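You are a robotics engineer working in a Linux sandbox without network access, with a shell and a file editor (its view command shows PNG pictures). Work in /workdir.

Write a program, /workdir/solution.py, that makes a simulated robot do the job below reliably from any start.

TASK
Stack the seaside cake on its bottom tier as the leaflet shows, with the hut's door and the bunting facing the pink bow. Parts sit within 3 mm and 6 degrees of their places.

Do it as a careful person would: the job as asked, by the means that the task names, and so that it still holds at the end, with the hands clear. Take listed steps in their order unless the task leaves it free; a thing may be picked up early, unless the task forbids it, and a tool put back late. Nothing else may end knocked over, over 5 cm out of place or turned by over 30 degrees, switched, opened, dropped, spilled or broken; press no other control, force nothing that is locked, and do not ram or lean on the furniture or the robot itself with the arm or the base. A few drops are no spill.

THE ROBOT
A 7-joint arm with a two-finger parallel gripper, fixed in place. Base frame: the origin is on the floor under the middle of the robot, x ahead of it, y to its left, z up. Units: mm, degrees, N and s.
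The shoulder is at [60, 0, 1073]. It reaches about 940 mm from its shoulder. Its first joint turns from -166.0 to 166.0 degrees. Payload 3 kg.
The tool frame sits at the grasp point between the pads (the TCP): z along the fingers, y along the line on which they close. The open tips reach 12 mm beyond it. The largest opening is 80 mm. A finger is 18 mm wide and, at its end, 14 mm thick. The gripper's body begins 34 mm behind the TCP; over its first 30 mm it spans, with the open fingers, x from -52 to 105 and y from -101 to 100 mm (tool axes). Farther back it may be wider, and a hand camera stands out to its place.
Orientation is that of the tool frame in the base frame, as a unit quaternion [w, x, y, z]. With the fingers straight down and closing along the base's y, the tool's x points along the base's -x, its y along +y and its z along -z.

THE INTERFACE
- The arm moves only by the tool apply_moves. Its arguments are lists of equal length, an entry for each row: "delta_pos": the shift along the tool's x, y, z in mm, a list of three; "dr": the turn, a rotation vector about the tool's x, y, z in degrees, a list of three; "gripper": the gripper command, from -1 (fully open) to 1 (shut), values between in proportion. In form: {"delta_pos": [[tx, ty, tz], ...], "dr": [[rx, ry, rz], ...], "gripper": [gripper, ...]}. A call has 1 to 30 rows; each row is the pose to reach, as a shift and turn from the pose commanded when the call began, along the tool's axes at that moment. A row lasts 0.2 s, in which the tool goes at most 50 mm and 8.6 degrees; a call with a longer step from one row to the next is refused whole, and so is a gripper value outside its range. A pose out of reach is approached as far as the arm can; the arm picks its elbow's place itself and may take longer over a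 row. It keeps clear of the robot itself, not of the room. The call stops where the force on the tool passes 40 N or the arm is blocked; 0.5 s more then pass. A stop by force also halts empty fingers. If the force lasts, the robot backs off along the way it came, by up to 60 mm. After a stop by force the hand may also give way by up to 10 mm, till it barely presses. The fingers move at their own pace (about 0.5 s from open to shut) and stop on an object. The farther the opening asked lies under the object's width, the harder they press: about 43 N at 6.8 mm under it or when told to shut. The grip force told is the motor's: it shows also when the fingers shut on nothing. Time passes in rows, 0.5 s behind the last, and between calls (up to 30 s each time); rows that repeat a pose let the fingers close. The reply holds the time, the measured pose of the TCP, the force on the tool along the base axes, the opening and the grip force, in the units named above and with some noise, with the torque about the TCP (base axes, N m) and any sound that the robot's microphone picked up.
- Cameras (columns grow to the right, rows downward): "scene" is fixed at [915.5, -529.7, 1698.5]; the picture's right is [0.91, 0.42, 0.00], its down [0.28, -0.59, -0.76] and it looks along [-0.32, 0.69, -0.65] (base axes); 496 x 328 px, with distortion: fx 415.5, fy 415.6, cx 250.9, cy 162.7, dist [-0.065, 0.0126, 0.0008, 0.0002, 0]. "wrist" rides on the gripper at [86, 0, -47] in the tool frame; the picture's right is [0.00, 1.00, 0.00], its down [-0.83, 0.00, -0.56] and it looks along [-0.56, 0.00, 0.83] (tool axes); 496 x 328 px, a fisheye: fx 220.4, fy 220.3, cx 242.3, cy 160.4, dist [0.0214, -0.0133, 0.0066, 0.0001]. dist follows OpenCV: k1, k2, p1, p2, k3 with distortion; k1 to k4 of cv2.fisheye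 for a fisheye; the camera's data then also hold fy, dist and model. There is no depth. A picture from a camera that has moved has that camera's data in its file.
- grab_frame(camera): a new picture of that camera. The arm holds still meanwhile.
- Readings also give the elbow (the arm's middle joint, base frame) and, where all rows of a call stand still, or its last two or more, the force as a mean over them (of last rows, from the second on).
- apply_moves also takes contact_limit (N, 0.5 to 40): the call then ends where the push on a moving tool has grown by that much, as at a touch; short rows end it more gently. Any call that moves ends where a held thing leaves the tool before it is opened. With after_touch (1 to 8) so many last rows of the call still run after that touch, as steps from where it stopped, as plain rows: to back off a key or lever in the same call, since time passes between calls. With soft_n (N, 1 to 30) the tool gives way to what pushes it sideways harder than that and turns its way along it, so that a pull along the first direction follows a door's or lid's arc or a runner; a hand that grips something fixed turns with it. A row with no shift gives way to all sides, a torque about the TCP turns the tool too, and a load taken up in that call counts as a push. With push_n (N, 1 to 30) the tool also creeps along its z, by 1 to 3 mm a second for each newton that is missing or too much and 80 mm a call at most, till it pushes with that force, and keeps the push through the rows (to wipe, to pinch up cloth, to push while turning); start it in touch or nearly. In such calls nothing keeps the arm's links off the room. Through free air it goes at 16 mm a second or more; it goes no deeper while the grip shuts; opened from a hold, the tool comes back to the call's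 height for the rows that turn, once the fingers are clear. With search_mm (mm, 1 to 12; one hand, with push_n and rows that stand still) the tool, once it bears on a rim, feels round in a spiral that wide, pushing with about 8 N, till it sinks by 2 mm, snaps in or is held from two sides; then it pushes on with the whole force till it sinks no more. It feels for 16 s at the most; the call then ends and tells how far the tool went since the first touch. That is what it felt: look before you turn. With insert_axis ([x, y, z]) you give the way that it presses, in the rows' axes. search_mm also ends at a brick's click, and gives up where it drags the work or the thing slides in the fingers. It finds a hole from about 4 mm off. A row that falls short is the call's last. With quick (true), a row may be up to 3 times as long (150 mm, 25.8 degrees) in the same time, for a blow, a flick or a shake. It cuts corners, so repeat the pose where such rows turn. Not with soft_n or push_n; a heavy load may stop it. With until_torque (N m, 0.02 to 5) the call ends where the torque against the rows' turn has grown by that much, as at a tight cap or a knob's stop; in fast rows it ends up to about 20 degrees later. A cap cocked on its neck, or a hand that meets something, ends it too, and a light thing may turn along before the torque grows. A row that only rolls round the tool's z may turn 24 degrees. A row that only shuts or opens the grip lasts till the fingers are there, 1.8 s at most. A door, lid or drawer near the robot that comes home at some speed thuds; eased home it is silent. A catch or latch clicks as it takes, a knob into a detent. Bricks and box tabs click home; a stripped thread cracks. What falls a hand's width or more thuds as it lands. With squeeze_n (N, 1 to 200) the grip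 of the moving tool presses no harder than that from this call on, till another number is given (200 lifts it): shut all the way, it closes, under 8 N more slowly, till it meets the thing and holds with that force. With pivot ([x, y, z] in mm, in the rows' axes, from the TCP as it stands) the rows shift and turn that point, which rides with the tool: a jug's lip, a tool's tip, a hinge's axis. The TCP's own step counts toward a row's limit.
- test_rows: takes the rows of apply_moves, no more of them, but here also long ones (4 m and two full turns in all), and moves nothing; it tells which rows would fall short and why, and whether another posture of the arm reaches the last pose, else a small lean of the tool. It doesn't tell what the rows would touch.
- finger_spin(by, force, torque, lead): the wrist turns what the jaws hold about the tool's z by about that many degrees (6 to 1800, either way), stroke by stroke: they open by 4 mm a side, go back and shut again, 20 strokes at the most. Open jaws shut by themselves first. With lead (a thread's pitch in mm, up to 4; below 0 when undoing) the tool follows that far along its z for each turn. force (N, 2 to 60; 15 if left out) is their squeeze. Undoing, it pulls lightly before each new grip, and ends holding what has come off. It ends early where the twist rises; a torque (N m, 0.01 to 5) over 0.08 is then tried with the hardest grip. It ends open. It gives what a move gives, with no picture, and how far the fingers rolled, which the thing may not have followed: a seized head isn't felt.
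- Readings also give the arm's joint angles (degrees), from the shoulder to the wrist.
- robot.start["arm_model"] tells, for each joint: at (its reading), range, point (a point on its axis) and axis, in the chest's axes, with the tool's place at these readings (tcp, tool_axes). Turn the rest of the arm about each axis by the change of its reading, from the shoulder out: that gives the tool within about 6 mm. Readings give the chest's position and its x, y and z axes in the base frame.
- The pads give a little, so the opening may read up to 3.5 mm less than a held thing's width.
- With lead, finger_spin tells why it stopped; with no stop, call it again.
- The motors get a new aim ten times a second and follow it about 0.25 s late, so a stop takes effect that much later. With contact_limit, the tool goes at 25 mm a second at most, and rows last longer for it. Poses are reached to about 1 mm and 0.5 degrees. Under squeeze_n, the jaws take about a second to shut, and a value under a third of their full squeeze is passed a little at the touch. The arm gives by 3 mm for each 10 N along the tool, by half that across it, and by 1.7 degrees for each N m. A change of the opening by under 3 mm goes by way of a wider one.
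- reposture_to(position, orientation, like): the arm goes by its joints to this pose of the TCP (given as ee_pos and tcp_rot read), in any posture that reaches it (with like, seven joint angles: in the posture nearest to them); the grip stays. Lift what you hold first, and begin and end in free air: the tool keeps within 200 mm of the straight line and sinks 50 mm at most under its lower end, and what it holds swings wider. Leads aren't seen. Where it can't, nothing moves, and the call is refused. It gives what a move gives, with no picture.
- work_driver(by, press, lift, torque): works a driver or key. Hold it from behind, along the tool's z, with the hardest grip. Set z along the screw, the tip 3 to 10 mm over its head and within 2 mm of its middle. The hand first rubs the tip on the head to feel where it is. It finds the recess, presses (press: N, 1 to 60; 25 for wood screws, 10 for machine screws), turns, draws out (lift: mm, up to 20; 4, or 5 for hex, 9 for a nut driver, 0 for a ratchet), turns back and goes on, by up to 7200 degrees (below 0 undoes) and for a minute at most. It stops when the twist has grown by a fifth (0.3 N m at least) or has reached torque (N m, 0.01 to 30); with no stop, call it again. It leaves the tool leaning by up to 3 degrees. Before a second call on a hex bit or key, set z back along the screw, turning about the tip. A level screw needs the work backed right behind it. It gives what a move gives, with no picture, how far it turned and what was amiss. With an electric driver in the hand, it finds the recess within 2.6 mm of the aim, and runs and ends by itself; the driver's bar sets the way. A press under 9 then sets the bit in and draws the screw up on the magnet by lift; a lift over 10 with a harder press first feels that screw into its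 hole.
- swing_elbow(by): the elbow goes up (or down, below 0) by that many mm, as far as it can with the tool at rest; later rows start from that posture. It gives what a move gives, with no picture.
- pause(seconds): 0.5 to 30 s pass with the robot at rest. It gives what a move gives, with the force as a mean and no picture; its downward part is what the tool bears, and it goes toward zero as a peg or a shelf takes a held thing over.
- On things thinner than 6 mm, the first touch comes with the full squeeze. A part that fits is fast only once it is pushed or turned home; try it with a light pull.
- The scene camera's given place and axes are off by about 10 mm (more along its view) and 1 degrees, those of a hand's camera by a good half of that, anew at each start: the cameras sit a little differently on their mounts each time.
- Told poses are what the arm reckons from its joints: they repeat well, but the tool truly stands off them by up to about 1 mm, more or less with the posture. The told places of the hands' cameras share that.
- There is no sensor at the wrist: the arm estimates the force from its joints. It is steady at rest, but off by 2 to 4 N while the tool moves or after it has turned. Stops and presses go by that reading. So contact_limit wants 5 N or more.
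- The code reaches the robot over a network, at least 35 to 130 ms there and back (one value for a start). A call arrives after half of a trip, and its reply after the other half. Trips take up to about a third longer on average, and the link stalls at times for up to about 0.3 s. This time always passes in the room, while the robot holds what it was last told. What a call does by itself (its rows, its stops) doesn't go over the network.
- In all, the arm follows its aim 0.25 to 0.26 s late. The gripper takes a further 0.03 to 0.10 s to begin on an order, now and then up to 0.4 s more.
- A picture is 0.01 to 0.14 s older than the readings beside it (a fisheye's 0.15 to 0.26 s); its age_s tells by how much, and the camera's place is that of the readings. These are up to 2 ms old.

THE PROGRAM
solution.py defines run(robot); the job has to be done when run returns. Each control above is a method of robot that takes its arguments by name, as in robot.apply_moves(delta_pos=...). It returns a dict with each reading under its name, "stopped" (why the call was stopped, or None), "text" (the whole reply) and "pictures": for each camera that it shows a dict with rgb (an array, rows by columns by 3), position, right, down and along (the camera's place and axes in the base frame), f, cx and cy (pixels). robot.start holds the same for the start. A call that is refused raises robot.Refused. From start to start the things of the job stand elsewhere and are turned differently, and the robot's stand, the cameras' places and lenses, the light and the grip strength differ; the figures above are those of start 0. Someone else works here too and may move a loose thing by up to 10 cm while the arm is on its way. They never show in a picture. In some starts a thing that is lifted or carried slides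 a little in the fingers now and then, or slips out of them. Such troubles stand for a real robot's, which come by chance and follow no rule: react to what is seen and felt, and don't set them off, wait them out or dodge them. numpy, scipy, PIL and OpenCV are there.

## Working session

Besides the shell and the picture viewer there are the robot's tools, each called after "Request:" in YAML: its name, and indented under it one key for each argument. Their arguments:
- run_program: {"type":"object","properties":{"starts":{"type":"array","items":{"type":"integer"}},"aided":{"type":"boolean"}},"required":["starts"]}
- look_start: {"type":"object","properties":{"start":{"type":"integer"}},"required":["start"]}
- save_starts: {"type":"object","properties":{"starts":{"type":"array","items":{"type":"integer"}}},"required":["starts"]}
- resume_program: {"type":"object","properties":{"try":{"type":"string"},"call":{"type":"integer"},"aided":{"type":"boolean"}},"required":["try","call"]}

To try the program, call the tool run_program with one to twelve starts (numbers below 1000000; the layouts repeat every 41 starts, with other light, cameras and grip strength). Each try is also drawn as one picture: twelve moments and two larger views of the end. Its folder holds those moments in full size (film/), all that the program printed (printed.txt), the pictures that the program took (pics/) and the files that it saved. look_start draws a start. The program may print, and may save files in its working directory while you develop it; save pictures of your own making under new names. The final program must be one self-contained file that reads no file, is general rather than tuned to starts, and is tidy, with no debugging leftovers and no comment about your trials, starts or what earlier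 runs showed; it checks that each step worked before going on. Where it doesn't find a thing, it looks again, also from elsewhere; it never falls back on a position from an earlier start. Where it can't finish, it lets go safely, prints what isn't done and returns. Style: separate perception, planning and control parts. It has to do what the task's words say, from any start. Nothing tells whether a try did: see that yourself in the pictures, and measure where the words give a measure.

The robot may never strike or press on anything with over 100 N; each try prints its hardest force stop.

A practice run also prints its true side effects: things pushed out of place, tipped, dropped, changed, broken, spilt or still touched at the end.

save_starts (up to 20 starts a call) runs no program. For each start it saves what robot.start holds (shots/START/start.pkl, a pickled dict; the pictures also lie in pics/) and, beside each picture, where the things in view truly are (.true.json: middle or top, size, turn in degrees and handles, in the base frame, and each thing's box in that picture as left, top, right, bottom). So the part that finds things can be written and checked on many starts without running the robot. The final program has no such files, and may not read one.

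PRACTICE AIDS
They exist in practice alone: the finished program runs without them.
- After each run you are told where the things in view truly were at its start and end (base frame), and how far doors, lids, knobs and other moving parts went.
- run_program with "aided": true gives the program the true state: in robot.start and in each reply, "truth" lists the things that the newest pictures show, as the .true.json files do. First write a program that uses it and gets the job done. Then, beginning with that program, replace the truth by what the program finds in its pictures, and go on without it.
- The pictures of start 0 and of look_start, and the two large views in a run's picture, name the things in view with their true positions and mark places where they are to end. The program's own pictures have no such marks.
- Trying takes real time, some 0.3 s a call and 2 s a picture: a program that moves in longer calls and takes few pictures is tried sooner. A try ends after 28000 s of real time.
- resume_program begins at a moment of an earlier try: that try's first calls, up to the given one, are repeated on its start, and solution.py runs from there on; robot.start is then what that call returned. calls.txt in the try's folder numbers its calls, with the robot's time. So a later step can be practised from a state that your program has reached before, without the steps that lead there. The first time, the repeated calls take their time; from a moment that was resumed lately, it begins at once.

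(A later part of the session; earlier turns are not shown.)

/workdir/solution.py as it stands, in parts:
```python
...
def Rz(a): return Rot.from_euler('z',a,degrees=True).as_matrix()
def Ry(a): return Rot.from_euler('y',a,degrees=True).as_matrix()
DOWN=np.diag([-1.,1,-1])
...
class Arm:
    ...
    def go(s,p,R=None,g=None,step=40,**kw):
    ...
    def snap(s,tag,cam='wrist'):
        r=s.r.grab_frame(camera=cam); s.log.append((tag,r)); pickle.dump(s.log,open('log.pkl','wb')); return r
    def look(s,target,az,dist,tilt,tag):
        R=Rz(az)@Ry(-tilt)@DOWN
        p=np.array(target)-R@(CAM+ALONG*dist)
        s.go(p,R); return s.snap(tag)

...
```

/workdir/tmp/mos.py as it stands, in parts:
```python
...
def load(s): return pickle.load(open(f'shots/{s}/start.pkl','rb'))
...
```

Request:
run_program:
  starts: [24]
  aided: true

```text
start 24: the program ran to its end; ended at 39 s after 38 calls; force stops 0; side effects: none; picture: runs/004_start24/film.png
truly, at the start (base frame, mm): bottom tier middle [506.0, 368.0, 780.0], turned -129.0 degrees; cake pillar middle [238.0, 417.0, 801.0], turned -45.0 degrees; cake pillar middle [283.0, 372.0, 801.0], turned -45.0 degrees; cake pillar middle [283.0, 462.0, 801.0], turned -45.0 degrees; cake pillar middle [328.0, 417.0, 801.0], turned -45.0 degrees; separator plate middle [335.0, 594.0, 763.0], turned 56.0 degrees; top tier middle [732.0, 259.0, 796.0], turned 4.0 degrees; beach hut middle [346.0, 224.0, 775.0], turned -63.0 degrees; beach ball middle [788.0, 79.0, 762.0], turned -177.0 degrees; bunting arch middle [658.0, 114.0, 799.0], turned -45.0 degrees; leaflet middle [582.0, 655.0, 873.0], turned -41.0 degrees
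truly, at the end (base frame, mm): bottom tier middle [506.0, 368.0, 780.0], turned -129.0 degrees; cake pillar middle [238.0, 417.0, 801.0], turned -45.0 degrees; cake pillar middle [283.0, 372.0, 801.0], turned -45.0 degrees; cake pillar middle [283.0, 462.0, 801.0], turned -45.0 degrees; cake pillar middle [328.0, 417.0, 801.0], turned -45.0 degrees; separator plate middle [335.0, 594.0, 763.0], turned 56.0 degrees; top tier middle [732.0, 259.0, 796.0], turned 4.0 degrees; beach hut middle [346.0, 224.0, 775.0], turned -63.0 degrees; beach ball middle [788.0, 79.0, 762.0], turned -177.0 degrees; bunting arch middle [658.0, 114.0, 799.0], turned -45.0 degrees
0]}, {'name': 'bunting arch', 'centre': [658.0, 114.0, 799.0], 'size': [76.0, 8.0, 109.0], 'yaw': -45.0, 'tilt': 2, 'foot_top_z': [744.0, 853.0]}, {'name': 'leaflet', 'centre': [582.0, 655.0, 873.0], 'size': [420.0, 193.0, 265.0], 'yaw': -41.0, 'tilt': 0, 'foot_top_z': [740.0, 1005.0]}]
go [ 400  430 1100] err [0.3 0.2 0.1] [ 0.2 -0.1  0. ] [56.4, -1.0, -4.7, 115.4, 0.0, 65.8, 2.7]
go [ 473.  530. 1035.] err [-0.2  0.1  0.6] [-0.2 -0.2  0.1] [55.7, 14.6, -3.6, 111.3, -0.8, 34.5, 3.9]
taken
go [ 448.  714. 1022.] err [ 0.5 -0.6  0.3] [ 0.   0.5 -0.2] [64.4, 43.0, -3.4, 67.5, -2.4, 51.5, 14.7]
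go [ 516.  655. 1022.] err [0.5 0.1 0.2] [-0.2 -0.1  0.1] [57.5, 39.6, -2.7, 73.1, -0.5, 49.5, 6.8]
go [ 591.  589. 1022.] err [-0.7  0.9 -0.6] [ 0.2 -0.1  0.3] [49.3, 38.5, -1.8, 75.1, 2.1, 48.6, -2.4]
go [ 659.  530. 1022.] err [-0.5 -0.3  0.3] [ 0.  -0.1 -0.2] [42.0, 39.9, -1.3, 72.4, 4.3, 50.0, -9.9]
go [633. 500. 952.] err [ 1.3 -0.2 -1. ] [-0.2 -0.1 -0.2] [42.8, 36.5, -2.4, 89.1, 6.2, 36.8, -12.1]
go [565. 559. 952.] err [-0.8 -0.1  0.1] [-0.2  0.3  0.2] [50.6, 34.7, -3.0, 92.3, 2.9, 34.7, -2.9]
go [489. 625. 952.] err [ 0.4 -1.   1.9] [0.5 0.1 0. ] [58.3, 35.5, -3.1, 90.6, 0.2, 35.9, 6.8]
go [421. 684. 952.] err [ 0.2  1.1 -0.4] [-0.1 -0.1 -0.1] [65.8, 39.1, -3.9, 84.5, -3.1, 39.2, 16.3]
go [ 500  430 1100] err [-0.9 -0.6  0.1] [0.3 0.1 0. ] [51.2, 10.5, -7.4, 100.8, 1.7, 68.8, -5.8]
go [526. 380. 959.] err [1.4 0.1 1. ] [-0.2  0.1 -0.3] [47.2, 31.8, -11.5, 88.0, 8.4, 86.0, 3.9]
go [259. 389. 966.] err [-0.6 -1.1 -0.8] [-0.3 -0.1 -0.1] [60.9, -9.9, 2.1, 147.2, 0.1, 42.9, 12.9]
go [316. 562. 896.] err [-1.3  0.7 -0.6] [0.2 0.1 0.3] [64.2, 24.6, 1.4, 112.3, -0.5, 43.0, 5.6]
go [ 400  330 1000] err [ 0.6 -1.   0.6] [ 0.2  0.1 -0. ] [49.5, -7.4, -5.5, 138.3, -0.4, 48.9, -16.1]
go [338. 219. 869.] err [0.7 0.3 0.1] [ 0.1  0.  -0.1] [42.9, -7.6, -5.0, 164.5, -1.5, 23.1, 9.4]
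go [ 500  230 1000] err [-0.1  1.1  0.1] [-0.1 -0.3  0.2] [37.5, -3.5, -9.8, 133.8, -0.7, 49.8, -1.8]
go [638.  97. 919.] err [-0.4 -0.9  0.9] [-0.2  0.2 -0. ] [28.6, 18.5, -19.6, 119.2, 8.7, 43.4, -36.4]
go [697. 246. 936.] err [0.4 1.  0.1] [ 0.   0.  -0.1] [35.6, 32.7, -17.1, 93.9, 11.2, 55.1, -5.3]
go [ 700  130 1000] err [-0.8  0.1  0.6] [0.  0.  0.1] [31.0, 23.1, -22.3, 99.4, 10.0, 59.4, -14.8]
go [779.  79. 856.] err [ 0.1 -2.  -0.4] [-0.2 -0.1 -0.2] [22.1, 47.7, -20.8, 82.4, 18.8, 53.6, -3.5]
go [ 700  130 1000] err [ 0.   0.8 -0.2] [0.  0.1 0.1] [34.2, 23.9, -25.9, 99.2, 11.5, 59.5, 4.5]
```

```bash
cd /workdir; ls -R runs/004_start24; cat runs/004_start24/calls.txt | head -20; cat > tmp/sheet.py <<'E'
import sys,cv2,numpy as np
out=sys.argv[1]; cols=int(sys.argv[2]); sc=float(sys.argv[3]); ims=[]
for f in sys.argv[4:]:
    im=cv2.imread(f); im=cv2.resize(im,None,fx=sc,fy=sc,interpolation=cv2.INTER_CUBIC); cv2.putText(im,f.split('/')[-1][:-4],(5,18),0,0.55,(0,0,255),1); ims.append(im)
while len(ims)%cols: ims.append(ims[0]*0)
cv2.imwrite(out,np.vstack([np.hstack(ims[i:i+cols]) for i in range(0,len(ims),cols)]))
E
python3 tmp/sheet.py tmp/s.png 3 1 $(ls runs/004_start24/pics/*wrist.png | head -10 | tail -9)
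```

```text
runs/004_start24:
calls.txt
film
film.png
log.pkl
pics
printed.txt
solution.py

runs/004_start24/film:
00_0s.png
01_6s.png
02_6s.png
03_12s.png
04_19s.png
05_19s.png
06_25s.png
07_25s.png
08_31s.png
09_36s.png
10_36s.png
11_39s.png

runs/004_start24/pics:
000_scene.json
000_scene.png
000_wrist.json
000_wrist.png
003_wrist.json
003_wrist.png
006_wrist.json
006_wrist.png
008_wrist.json
008_wrist.png
010_wrist.json
010_wrist.png
012_wrist.json
012_wrist.png
015_wrist.json
015_wrist.png
017_wrist.json
017_wrist.png
019_wrist.json
019_wrist.png
021_wrist.json
021_wrist.png
025_wrist.json
025_wrist.png
027_wrist.json
027_wrist.png
030_wrist.json
030_wrist.png
033_wrist.json
033_wrist.png
037_wrist.json
037_wrist.png
039_wrist.json
039_wrist.png
043_wrist.json
043_wrist.png
1 2.0 s apply_moves
2 3.4 s apply_moves
3 3.4 s grab_frame
4 5.8 s apply_moves
5 5.9 s grab_frame
6 7.2 s apply_moves
7 7.2 s grab_frame
8 8.4 s apply_moves
9 8.5 s grab_frame
10 9.7 s apply_moves
11 9.8 s grab_frame
12 11.8 s apply_moves
13 11.8 s grab_frame
14 13.0 s apply_moves
15 13.1 s grab_frame
16 15.1 s apply_moves
17 15.1 s grab_frame
18 16.5 s apply_moves
19 16.6 s grab_frame
20 18.8 s apply_moves
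```

View /workdir/tmp/s.png

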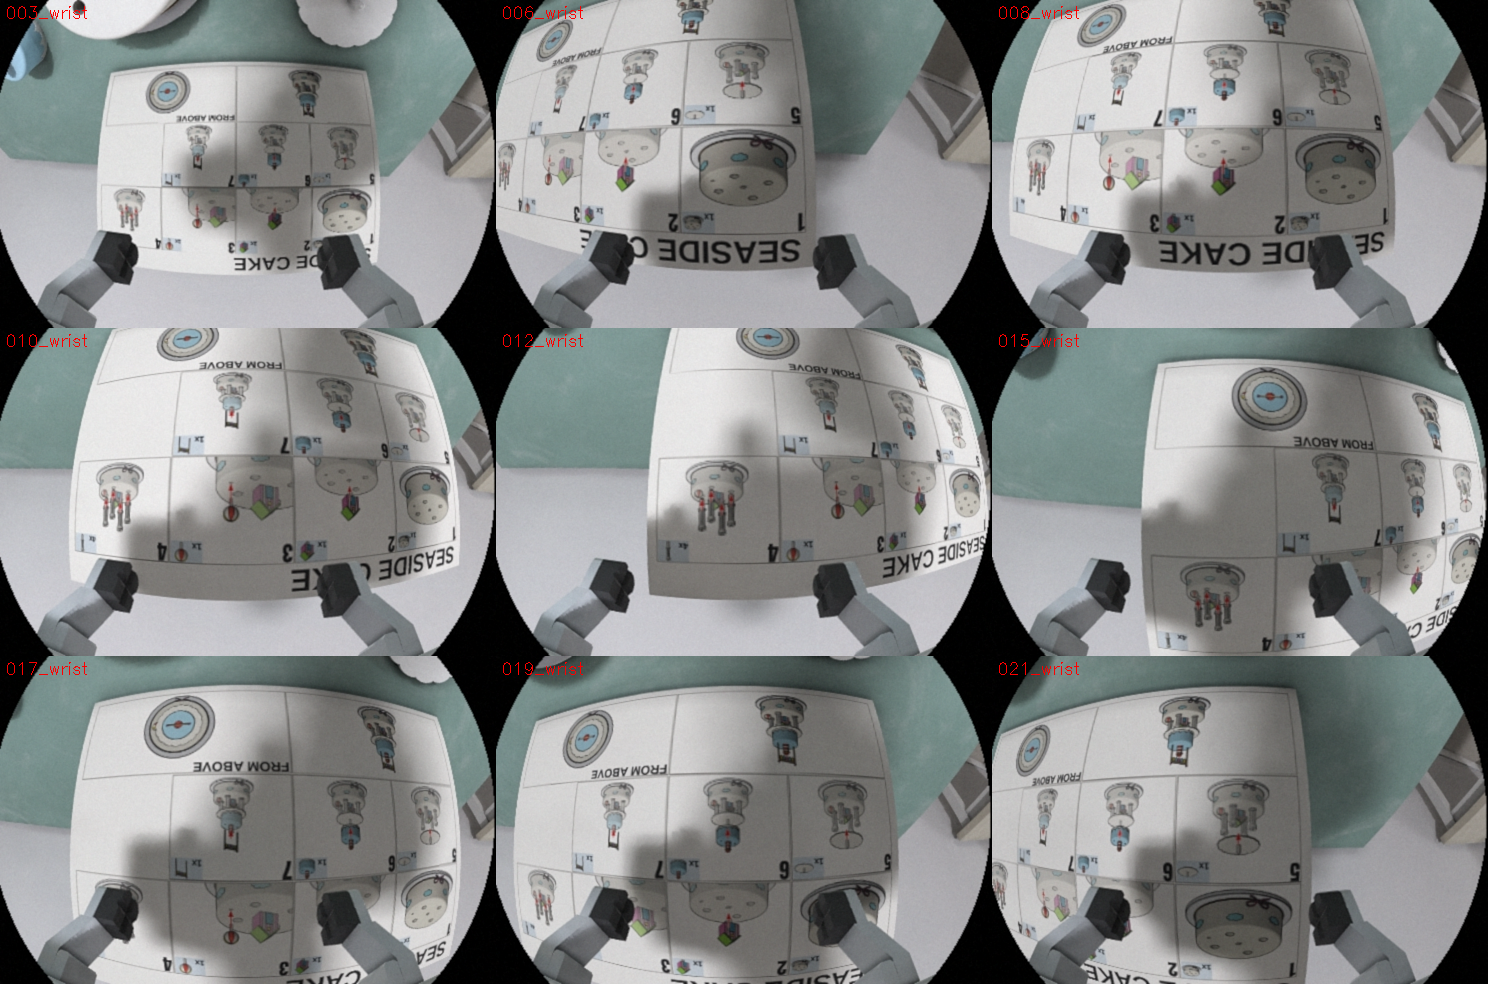

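View /workdir/runs/004_start24/film.png

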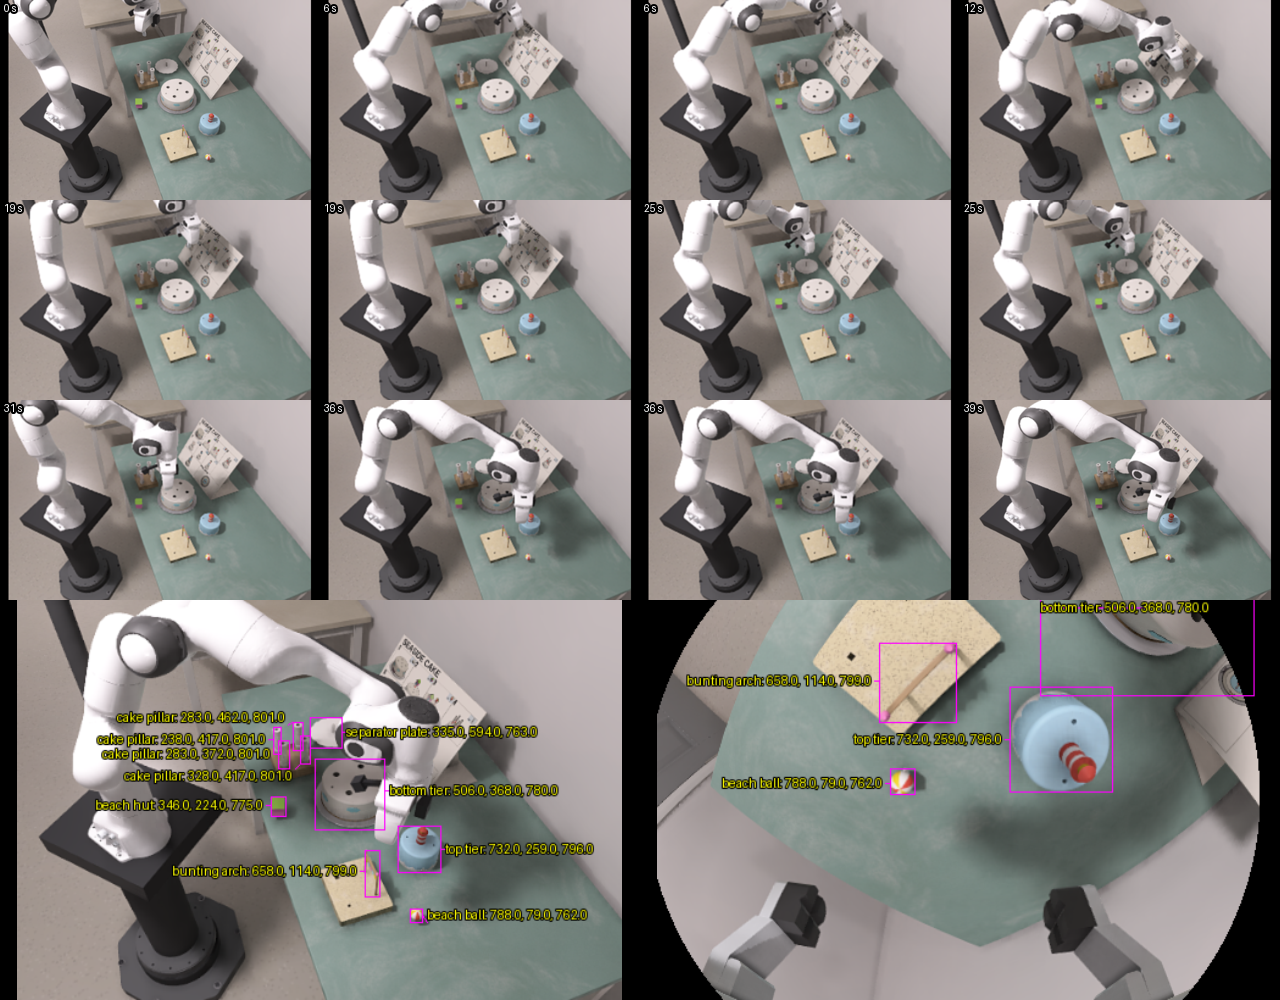

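```bash
cd /workdir; cat > tmp/cam.py <<'E'
import numpy as np, cv2, json
def loadpic(f):
    p=json.load(open(f[:-4]+'.json')); p={k:(np.array(v) if isinstance(v,list) else v) for k,v in p.items()}
    p['rgb']=cv2.imread(f)[:,:,::-1].copy(); return p
def proj(p,X):
    X=np.asarray(X,float)-p['position']
    x=X@p['right'];y=X@p['down'];z=X@p['along']
    k=p['dist']
    if p['model']=='fisheye':
        r=np.hypot(x,y)+1e-9; th=np.arctan2(r,z); t2=th*th
        d=th*(1+t2*(k[0]+t2*(k[1]+t2*(k[2]+t2*k[3]))))/r
        return np.stack([p['cx']+p['f']*x*d,p['cy']+p['fy']*y*d],-1)
    x=x/z;y=y/z;r2=x*x+y*y;d=1+r2*(k[0]+r2*(k[1]+r2*k[4]))
    return np.stack([p['cx']+p['f']*(x*d+2*k[2]*x*y+k[3]*(r2+2*x*x)),p['cy']+p['fy']*(y*d+k[2]*(r2+2*y*y)+2*k[3]*x*y)],-1)
def rect(p,c,u,v,w,h,res):
    a,b=np.meshgrid(np.arange(-w/2,w/2,res),np.arange(-h/2,h/2,res))
    X=np.array(c)+a[...,None]*np.array(u)+b[...,None]*np.array(v)
    uv=proj(p,X).astype(np.float32)
    return cv2.remap(p['rgb'],uv[...,0],uv[...,1],cv2.INTER_CUBIC)
E
cat > tmp/leaf.py <<'E'
import sys; sys.path.insert(0,'tmp')
from cam import *
a=np.radians(-41);u=np.array([np.cos(a),np.sin(a),0]);v=np.array([-np.sin(a),np.cos(a),0])
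t=np.radians(30); up=v*np.sin(t)+np.array([0,0,np.cos(t)])
c=np.array([582,655,873.])-20*v
def g(n,x,y,w=130,h=110):
    p=loadpic(f'runs/004_start24/pics/{n:03d}_wrist.png'); im=rect(p,c+x*u+y*up,u,-up,w,h,0.27).astype(float)
    bg=cv2.GaussianBlur(cv2.dilate(im.max(2),np.ones((61,61))),(0,0),20)
    return np.clip(im/bg[...,None]*250,0,255).astype(np.uint8)[:,:,::-1]
ims=[g(6,-150,70),g(8,-50,70),g(10,50,70),g(12,150,70),g(21,-150,-20),g(19,-50,-20),g(17,50,-20),g(19,-100,-105),g(15,100,-105)]
cv2.imwrite('tmp/s.png',np.vstack([np.hstack(ims[i:i+3]) for i in (0,3,6)]))
E
python3 tmp/leaf.py; python3 tmp/sheet.py tmp/s2.png 2 1.6 $(ls runs/004_start24/pics/*wrist.png | tail -7 | head -4);python3 tmp/sheet.py tmp/s3.png 2 1.6 $(ls runs/004_start24/pics/*wrist.png | tail -3)
```

```text
(no output)
```

View /workdir/tmp/s.png

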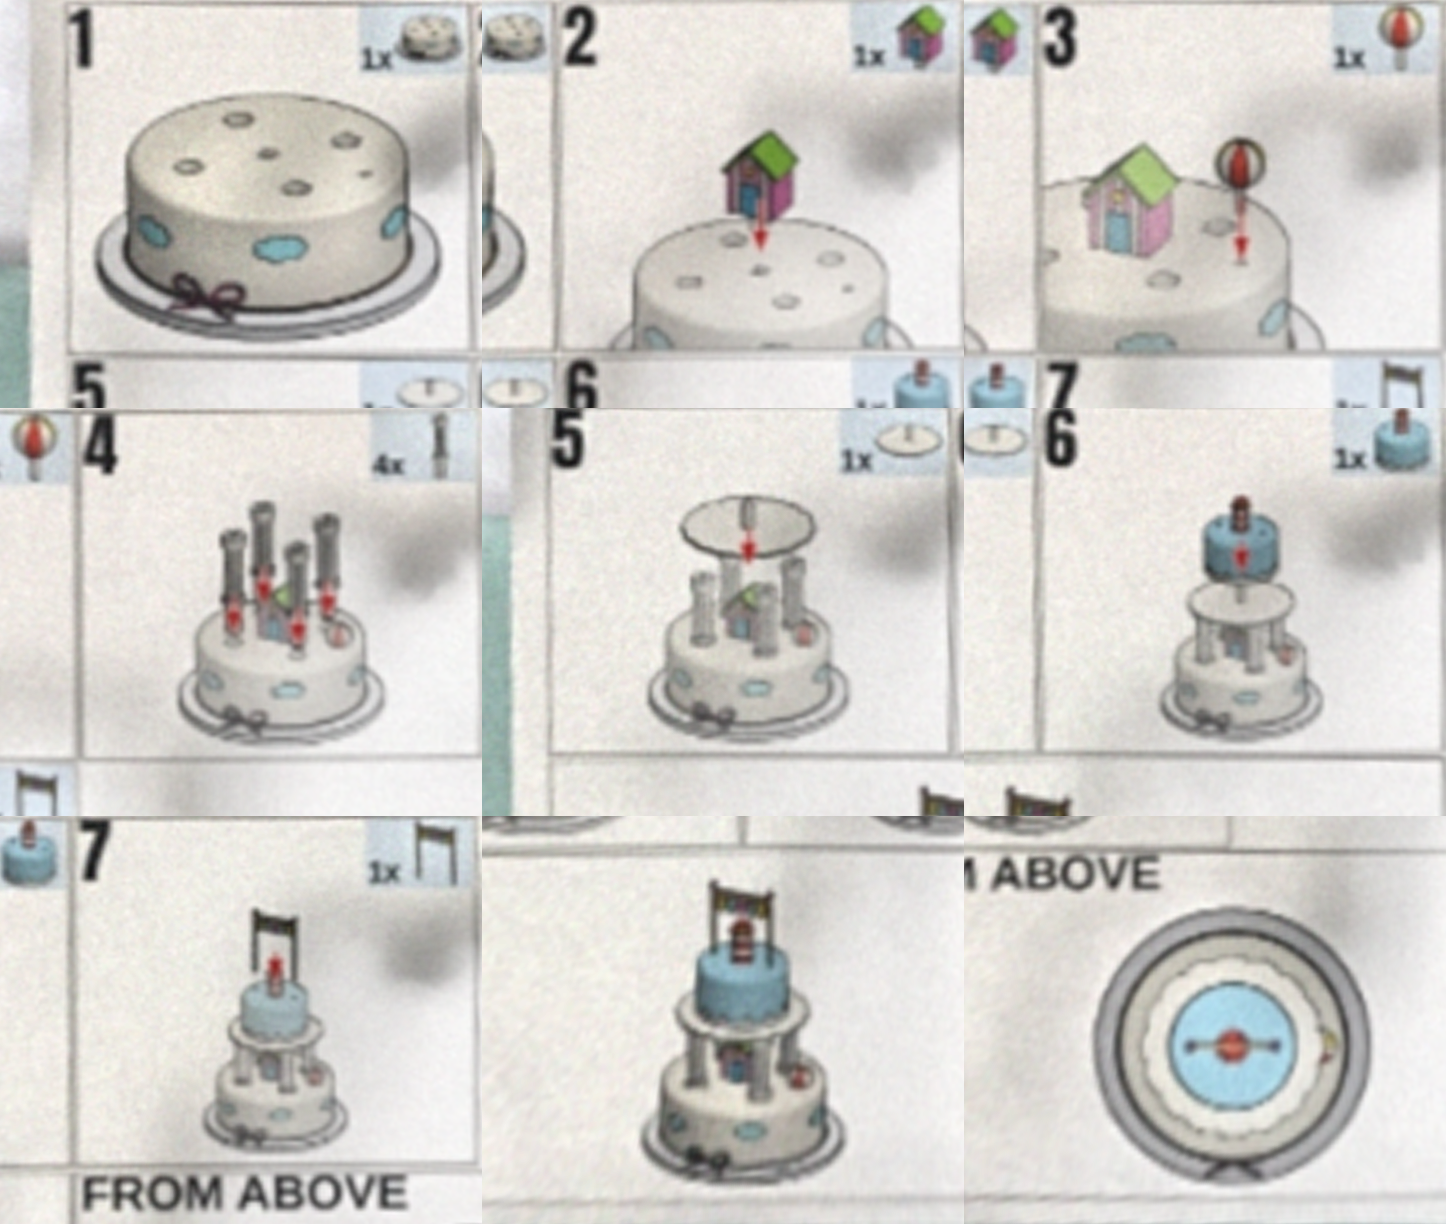

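View /workdir/tmp/s2.png

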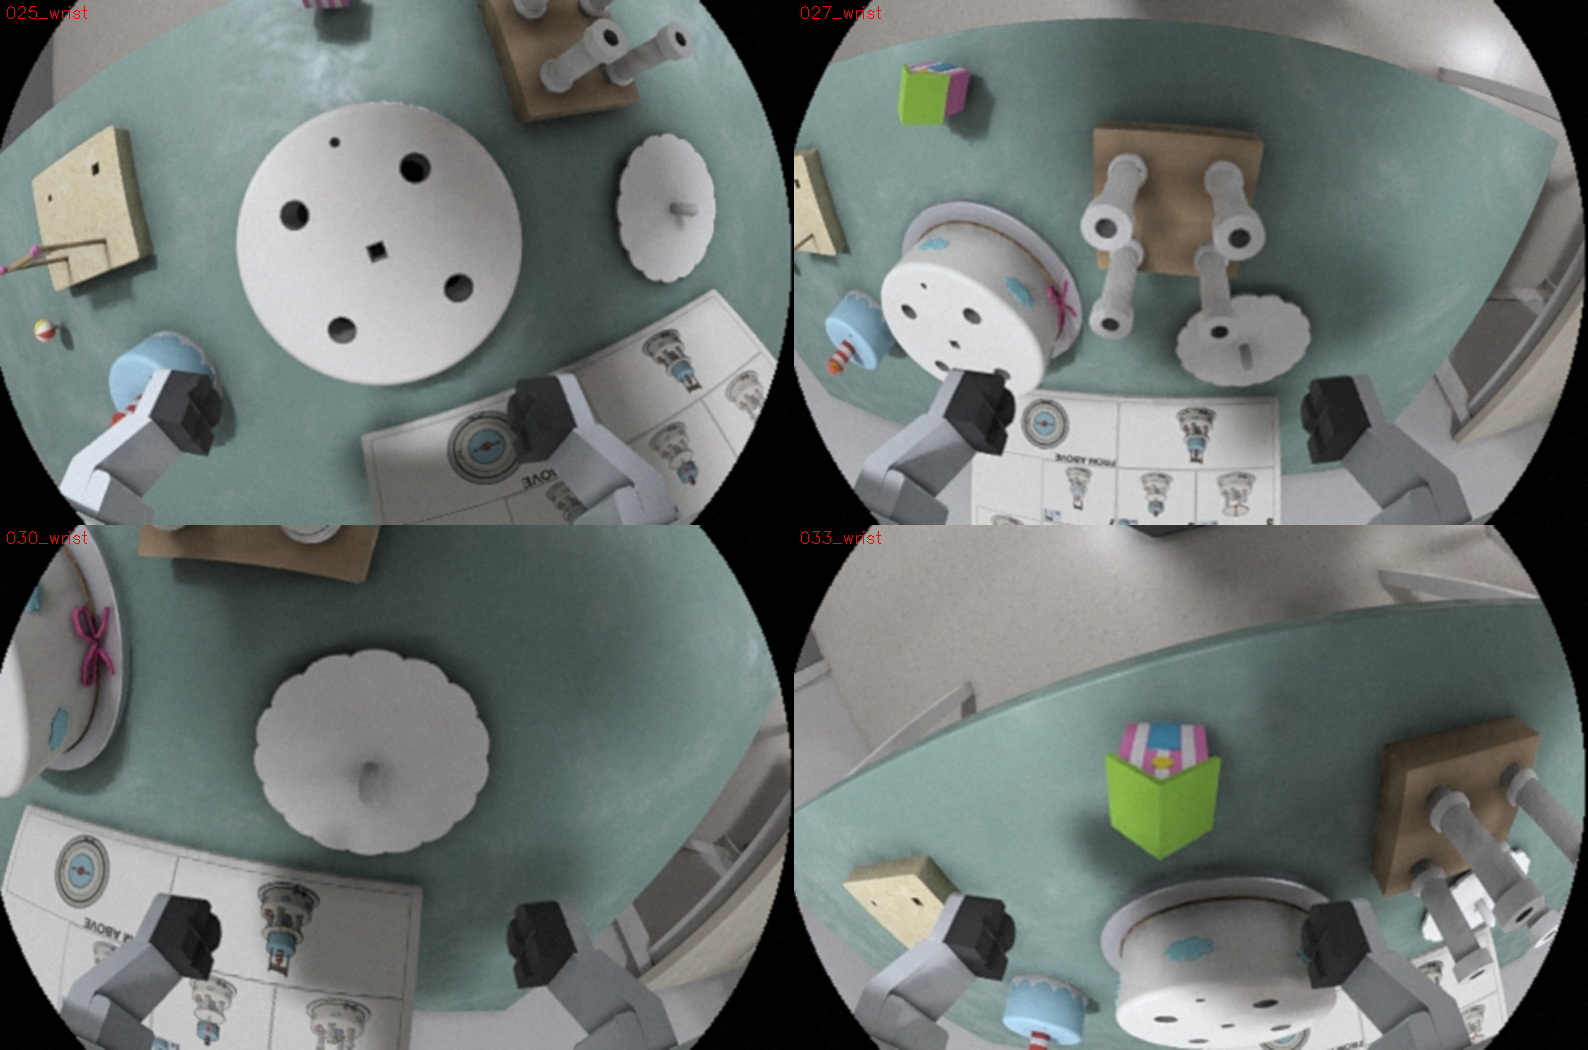

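View /workdir/tmp/s3.png

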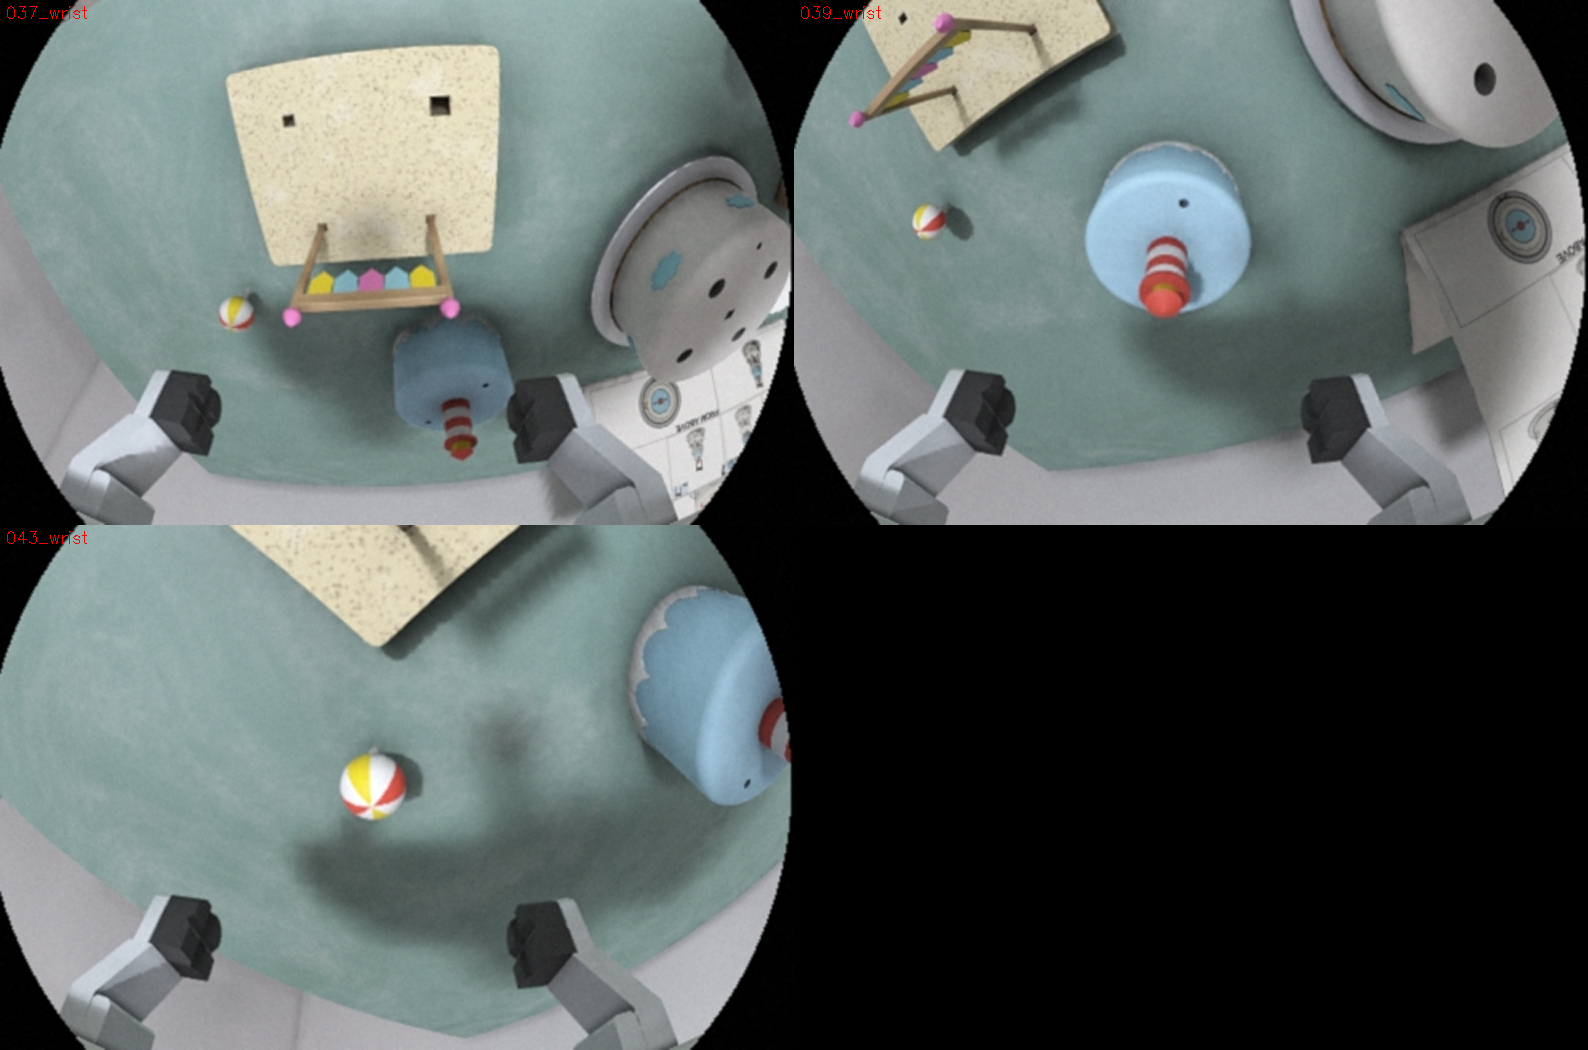

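```bash
cd /workdir; python3 - <<'E'
s=open('solution.py').read()
open('tmp/explore_base.py','w').write(s[:s.index('def run')])
E
cp tmp/explore_base.py solution.py; cat >> solution.py <<'E'
def run(robot):
    a=Arm(robot)
    T=[506,368,820]
    a.go([450,380,1050],Rz(30)@DOWN)
    for az,d,t in ((30,160,-30),(30,200,0),(-40,170,-15),(-70,160,0),(100,170,-15),(130,160,0),(30,260,-15)):
        a.look(T,az,d,t,'tier')
    a.go([400,450,1000],Rz(60)@DOWN)
    P=[335,594,760]
    a.look(P,60,160,-25,'plate')
    a.look(P,100,150,-10,'plate')
    a.look(P,160,170,0,'plate')
    a.go([200,620,900],Rz(0)@DOWN)
    a.go([230,600,850],Rz(0)@Ry(-20)@DOWN); a.snap('plate')
    a.go([235,600,790],Rz(0)@Ry(-25)@DOWN); a.snap('plate')
    a.go([220,600,960],Rz(0)@DOWN)
    a.look([283,417,859],45,130,-25,'pil')
    a.go([250,330,960],Rz(60)@DOWN)
    a.go([225,320,850],Rz(60)@Ry(-25)@DOWN); a.snap('pil')
    a.go([290,190,860],Rz(27)@DOWN)
    a.go([305,203,790],Rz(27)@Ry(-25)@DOWN); a.snap('hut')
    a.go([340,220,860],Rz(27)@Ry(15)@DOWN); a.snap('hut')
    a.go([350,160,880],Rz(100)@DOWN)
    a.go([356,168,790],Rz(100)@Ry(-25)@DOWN); a.snap('hut')
    a.go([356,168,900])
    a.go([420,230,900],Rz(180)@DOWN)
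    a.go([350,224,850],Rz(180)@DOWN);a.snap('hut')
    a.go([500,100,950],Rz(90)@DOWN)
    a.go([610,70,900],Rz(45)@DOWN)
    a.go([630,86,830],Rz(45)@Ry(-20)@DOWN);a.snap('arch')
    a.go([620,76,900],Rz(45)@DOWN)
    a.go([658,114,890],Rz(45)@DOWN);a.snap('arch')
    a.go([658,114,890],Rz(-45)@DOWN);a.snap('arch')
    a.go([690,146,890],Rz(-110)@DOWN);a.snap('arch')
    a.go([720,200,920],Rz(0)@DOWN)
    a.go([732,259,890],Rz(0)@DOWN);a.snap('top')
    a.go([732,259,890],Rz(94)@DOWN);a.snap('top')
    a.look([732,259,820],94,140,-30,'top')
    a.go([732,200,900],Rz(94)@DOWN)
    a.go([735,185,820],Rz(94)@Ry(-15)@DOWN);a.snap('top')
    a.go([760,100,900],Rz(90)@DOWN)
    a.go([788,79,810],Rz(90)@DOWN);a.snap('ball')
    a.go([788,50,785],Rz(90)@Ry(-25)@DOWN);a.snap('ball')
    a.go([700,130,1000])
E
```

```text
(no output)
```

Request:
run_program:
  starts: [24]
  aided: true

```text
start 24: the program ran to its end; ended at 72 s after 72 calls; force stops 0; side effects: none; picture: runs/005_start24/film.png
truly, at the start (base frame, mm): bottom tier middle [506.0, 368.0, 780.0], turned -129.0 degrees; cake pillar middle [238.0, 417.0, 801.0], turned -45.0 degrees; cake pillar middle [283.0, 372.0, 801.0], turned -45.0 degrees; cake pillar middle [283.0, 462.0, 801.0], turned -45.0 degrees; cake pillar middle [328.0, 417.0, 801.0], turned -45.0 degrees; separator plate middle [335.0, 594.0, 763.0], turned 56.0 degrees; top tier middle [732.0, 259.0, 796.0], turned 4.0 degrees; beach hut middle [346.0, 224.0, 775.0], turned -63.0 degrees; beach ball middle [788.0, 79.0, 762.0], turned -177.0 degrees; bunting arch middle [658.0, 114.0, 799.0], turned -45.0 degrees; leaflet middle [582.0, 655.0, 873.0], turned -41.0 degrees
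truly, at the end (base frame, mm): bottom tier middle [506.0, 368.0, 780.0], turned -129.0 degrees; separator plate middle [335.0, 594.0, 763.0], turned 56.0 degrees; top tier middle [732.0, 259.0, 796.0], turned 4.0 degrees; beach hut middle [346.0, 224.0, 775.0], turned -63.0 degrees; beach ball middle [788.0, 79.0, 762.0], turned -177.0 degrees; bunting arch middle [660.0, 115.0, 798.0], turned -45.0 degrees
0, -13.0, -85.9]
go [340 220 860] err [-20.  -10.7 -13.9] [ 0.  11.8  0.1] [9.4, 21.3, 34.7, 134.3, 159.2, -32.8, -146.6]
go [350 160 880] err [-7.7 11.9 -9.6] [  0.3  -0.5 -18.3] [-1.8, 15.7, 38.6, 136.8, 161.5, -32.7, -210.1]
go [356 168 790] err [0.2 0.1 0.1] [0.  0.2 0.1] [-44.6, 48.2, 68.9, 143.3, 122.0, -22.6, -210.2]
go [356 168 900] err [ -1.4   0.3 -44.9] [-0.6 -0.3 -0.3] [-55.5, 50.4, 84.2, 145.0, 125.6, -32.5, -209.3]
go [420 230 900] err [-65.1 -60.5 -45.4] [-17.6  19.9 -78.1] [-55.0, 50.1, 84.2, 145.0, 125.1, -32.5, -209.4]
go [350 224 850] err [  3.8 -52.5   3.6] [-17.9  19.1 -77. ] [-54.4, 49.6, 84.2, 145.3, 124.4, -32.1, -209.2]
go [500 100 950] err [-139.9   69.3  -93.7] [ 0.5 23.2 10.5] [-54.3, 48.9, 84.3, 144.7, 124.4, -32.6, -208.3]
go [610  70 900] err [-220.5   87.2  -39.4] [ 8.1 19.5 48. ] [-51.9, 44.5, 80.2, 139.3, 130.4, -32.9, -209.3]
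go [630  86 830] err [0.3 0.4 2.1] [-0.3 -0.  -0. ] [-23.0, 47.6, 39.0, 93.7, 152.8, -32.9, -201.8]
go [620  76 900] err [  9.6   9.8 -66.4] [-0.5 19.3 -0. ] [-19.0, 45.7, 32.6, 92.8, 161.1, -32.6, -208.1]
go [658 114 890] err [-29.  -27.3 -55.1] [-0.5 19.2 -0. ] [-18.9, 45.5, 32.7, 92.9, 161.1, -32.6, -208.0]
go [658 114 890] err [-28.  -25.1 -52.3] [13.4 14.7 81.6] [-15.4, 44.2, 29.3, 92.6, 162.0, -32.8, -199.5]
go [690 146 890] err [-52.6 -48.1 -45.2] [ 20.6   6.  122.7] [-6.4, 42.1, 20.6, 91.3, 164.7, -32.5, -174.9]
go [720 200 920] err [ -82.1 -101.   -73.9] [ 5.5 16.5 13.5] [-6.2, 42.0, 20.5, 91.2, 164.7, -32.7, -174.4]
go [732 259 890] err [ -93.2 -156.2  -44.3] [ 5.5 16.6 13.4] [-5.6, 42.2, 20.3, 90.8, 164.5, -32.7, -173.8]
go [732 259 890] err [ -91.9 -153.9  -44. ] [ -9.4  16.4 -78.9] [-5.2, 42.4, 20.4, 90.5, 163.8, -32.9, -174.0]
go [729. 300. 876.] err [ -89.3 -193.   -31.1] [ 11.5  41.6 -79.5] [-5.4, 42.6, 20.8, 90.4, 163.6, -32.9, -174.7]
go [732 200 900] err [-91.  -91.1 -54.5] [ -9.5  16.4 -76.6] [-5.4, 42.8, 21.2, 90.1, 163.0, -33.1, -175.5]
go [735 185 820] err [-91.6 -72.7  23.5] [-19.    3.9 -70.8] [-6.5, 43.6, 22.9, 89.6, 161.8, -32.9, -178.4]
go [760 100 900] err [-115.4   11.6  -56.3] [ -8.9  17.  -68.1] [-7.1, 44.0, 23.6, 89.2, 161.6, -33.2, -179.5]
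go [788  79 810] err [-141.6   31.9   32. ] [ -9.3  17.2 -66.4] [-7.6, 44.3, 24.2, 89.2, 160.9, -32.8, -180.7]
go [788  50 785] err [-134.8   57.5   53.5] [-22.3  -4.5 -59.1] [-8.5, 45.8, 24.0, 87.1, 163.4, -33.1, -187.8]
go [ 700  130 1000] err [ -46.   -20.6 -152. ] [-0.4  1.   0.1] [-8.6, 44.3, 24.3, 88.2, 163.2, -32.4, -187.1]
```

```bash
cd /workdir; cut -c1-130 runs/005_start24/printed.txt | head -21; python3 tmp/sheet.py tmp/s2.png 3 1.3 $(ls runs/005_start24/pics/*wrist.png | head -17 | tail -9)
```

```text
go [ 450  380 1050] err [0.5 0.1 0.1] [0.1 0.  0.1] [52.1, 0.6, -7.8, 121.0, 0.1, 58.2, 14.0]
go [540. 388. 896.] err [-0.6  0.4  0.9] [ 0.1 -0.2 -0.1] [44.5, 42.8, -9.3, 79.2, 9.3, 88.8, 3.4]
go [483. 355. 939.] err [-0.1 -1.1 -1.6] [-0.1  0.1 -0.1] [51.3, 11.1, -11.5, 125.9, 3.0, 43.1, 8.0]
go [518. 358. 913.] err [0.5 0.1 0.7] [ 0.1  0.2 -0.2] [48.5, 20.1, -14.3, 116.2, 25.0, 51.0, 58.0]
go [505. 371. 906.] err [ 0.1  0.  -0.3] [ 0.3 -0.4  0.1] [63.8, 19.8, -24.5, 120.8, 12.6, 41.4, 101.1]
go [503. 383. 913.] err [-0.6 -0.  -0.1] [ 0.2 -0.4  0.3] [46.1, 22.2, -2.2, 111.5, -14.2, 56.1, -47.5]
go [508. 365. 906.] err [-0.3  0.1  0.3] [-0.2  0.1 -0.1] [33.4, 17.9, 5.8, 121.2, -2.6, 40.8, -89.1]
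go [494. 361. 998.] err [0.4 0.5 0. ] [-0.1 -0.2 -0.1] [45.1, 15.7, -6.5, 106.5, 4.1, 73.0, 6.9]
go [ 400  450 1000] err [ 0.  -0.3 -0.1] [-0.2  0.1 -0.1] [51.4, 7.1, 1.6, 120.6, -0.5, 52.2, -6.6]
go [351. 623. 839.] err [-1.4 -0.2 -0.3] [ 0.  -0.   0.1] [62.2, 59.6, 3.9, 57.1, -1.2, 88.4, 5.2]
go [332. 609. 836.] err [0.3 0.3 0.6] [0.2 0.1 0.4] [59.8, 42.3, 8.8, 90.5, -13.4, 56.8, -25.3]
go [344. 591. 854.] err [-0.3  0.   0.1] [-0.2 -0.1 -0.1] [44.7, 36.5, 21.6, 102.8, -18.5, 44.0, -84.0]
go [200 620 900] err [ 0.6  0.4 -0.2] [-0.2 -0.1 -0.3] [80.6, 27.1, -3.6, 107.4, 2.4, 45.9, 76.0]
go [230 600 850] err [0.2 0.2 0.4] [ 0.2  0.1 -0. ] [92.9, 30.8, -16.5, 113.7, -20.6, 34.1, 95.8]
go [235 600 790] err [0.1 0.1 0.1] [-0.4 -0.2 -0. ] [96.0, 39.4, -19.8, 111.5, -25.3, 29.3, 102.9]
go [220 600 960] err [-0.7 -1.2 -0.1] [0.2 0.1 0.2] [78.2, 19.0, -3.3, 110.1, 1.3, 50.7, 74.0]
go [310. 444. 909.] err [0.  0.1 0.5] [-0.2  0.2  0.4] [61.5, 19.3, -3.0, 115.3, 6.9, 69.8, 9.4]
go [250 330 960] err [ 0.3  0.8 -0.4] [ 0.   0.  -0.3] [61.5, -18.7, -1.5, 157.1, -0.7, 41.6, 0.8]
go [225 320 850] err [-0.2 -0.9  0.3] [-0.2 -0.3 -0.1] [-16.7, -24.1, 100.0, 159.7, 120.0, 13.9, -89.3]
go [290 190 860] err [ 0.   0.3 -0.7] [-0.1  0.3  0.1] [-20.8, 22.2, 71.7, 146.9, 138.0, -32.7, -120.6]
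go [305 203 790] err [-9.  -5.9 38.2] [  0.4 -13.8   0.1] [9.6, 9.0, 48.2, 158.6, 114.0, -13.0, -85.9]
```

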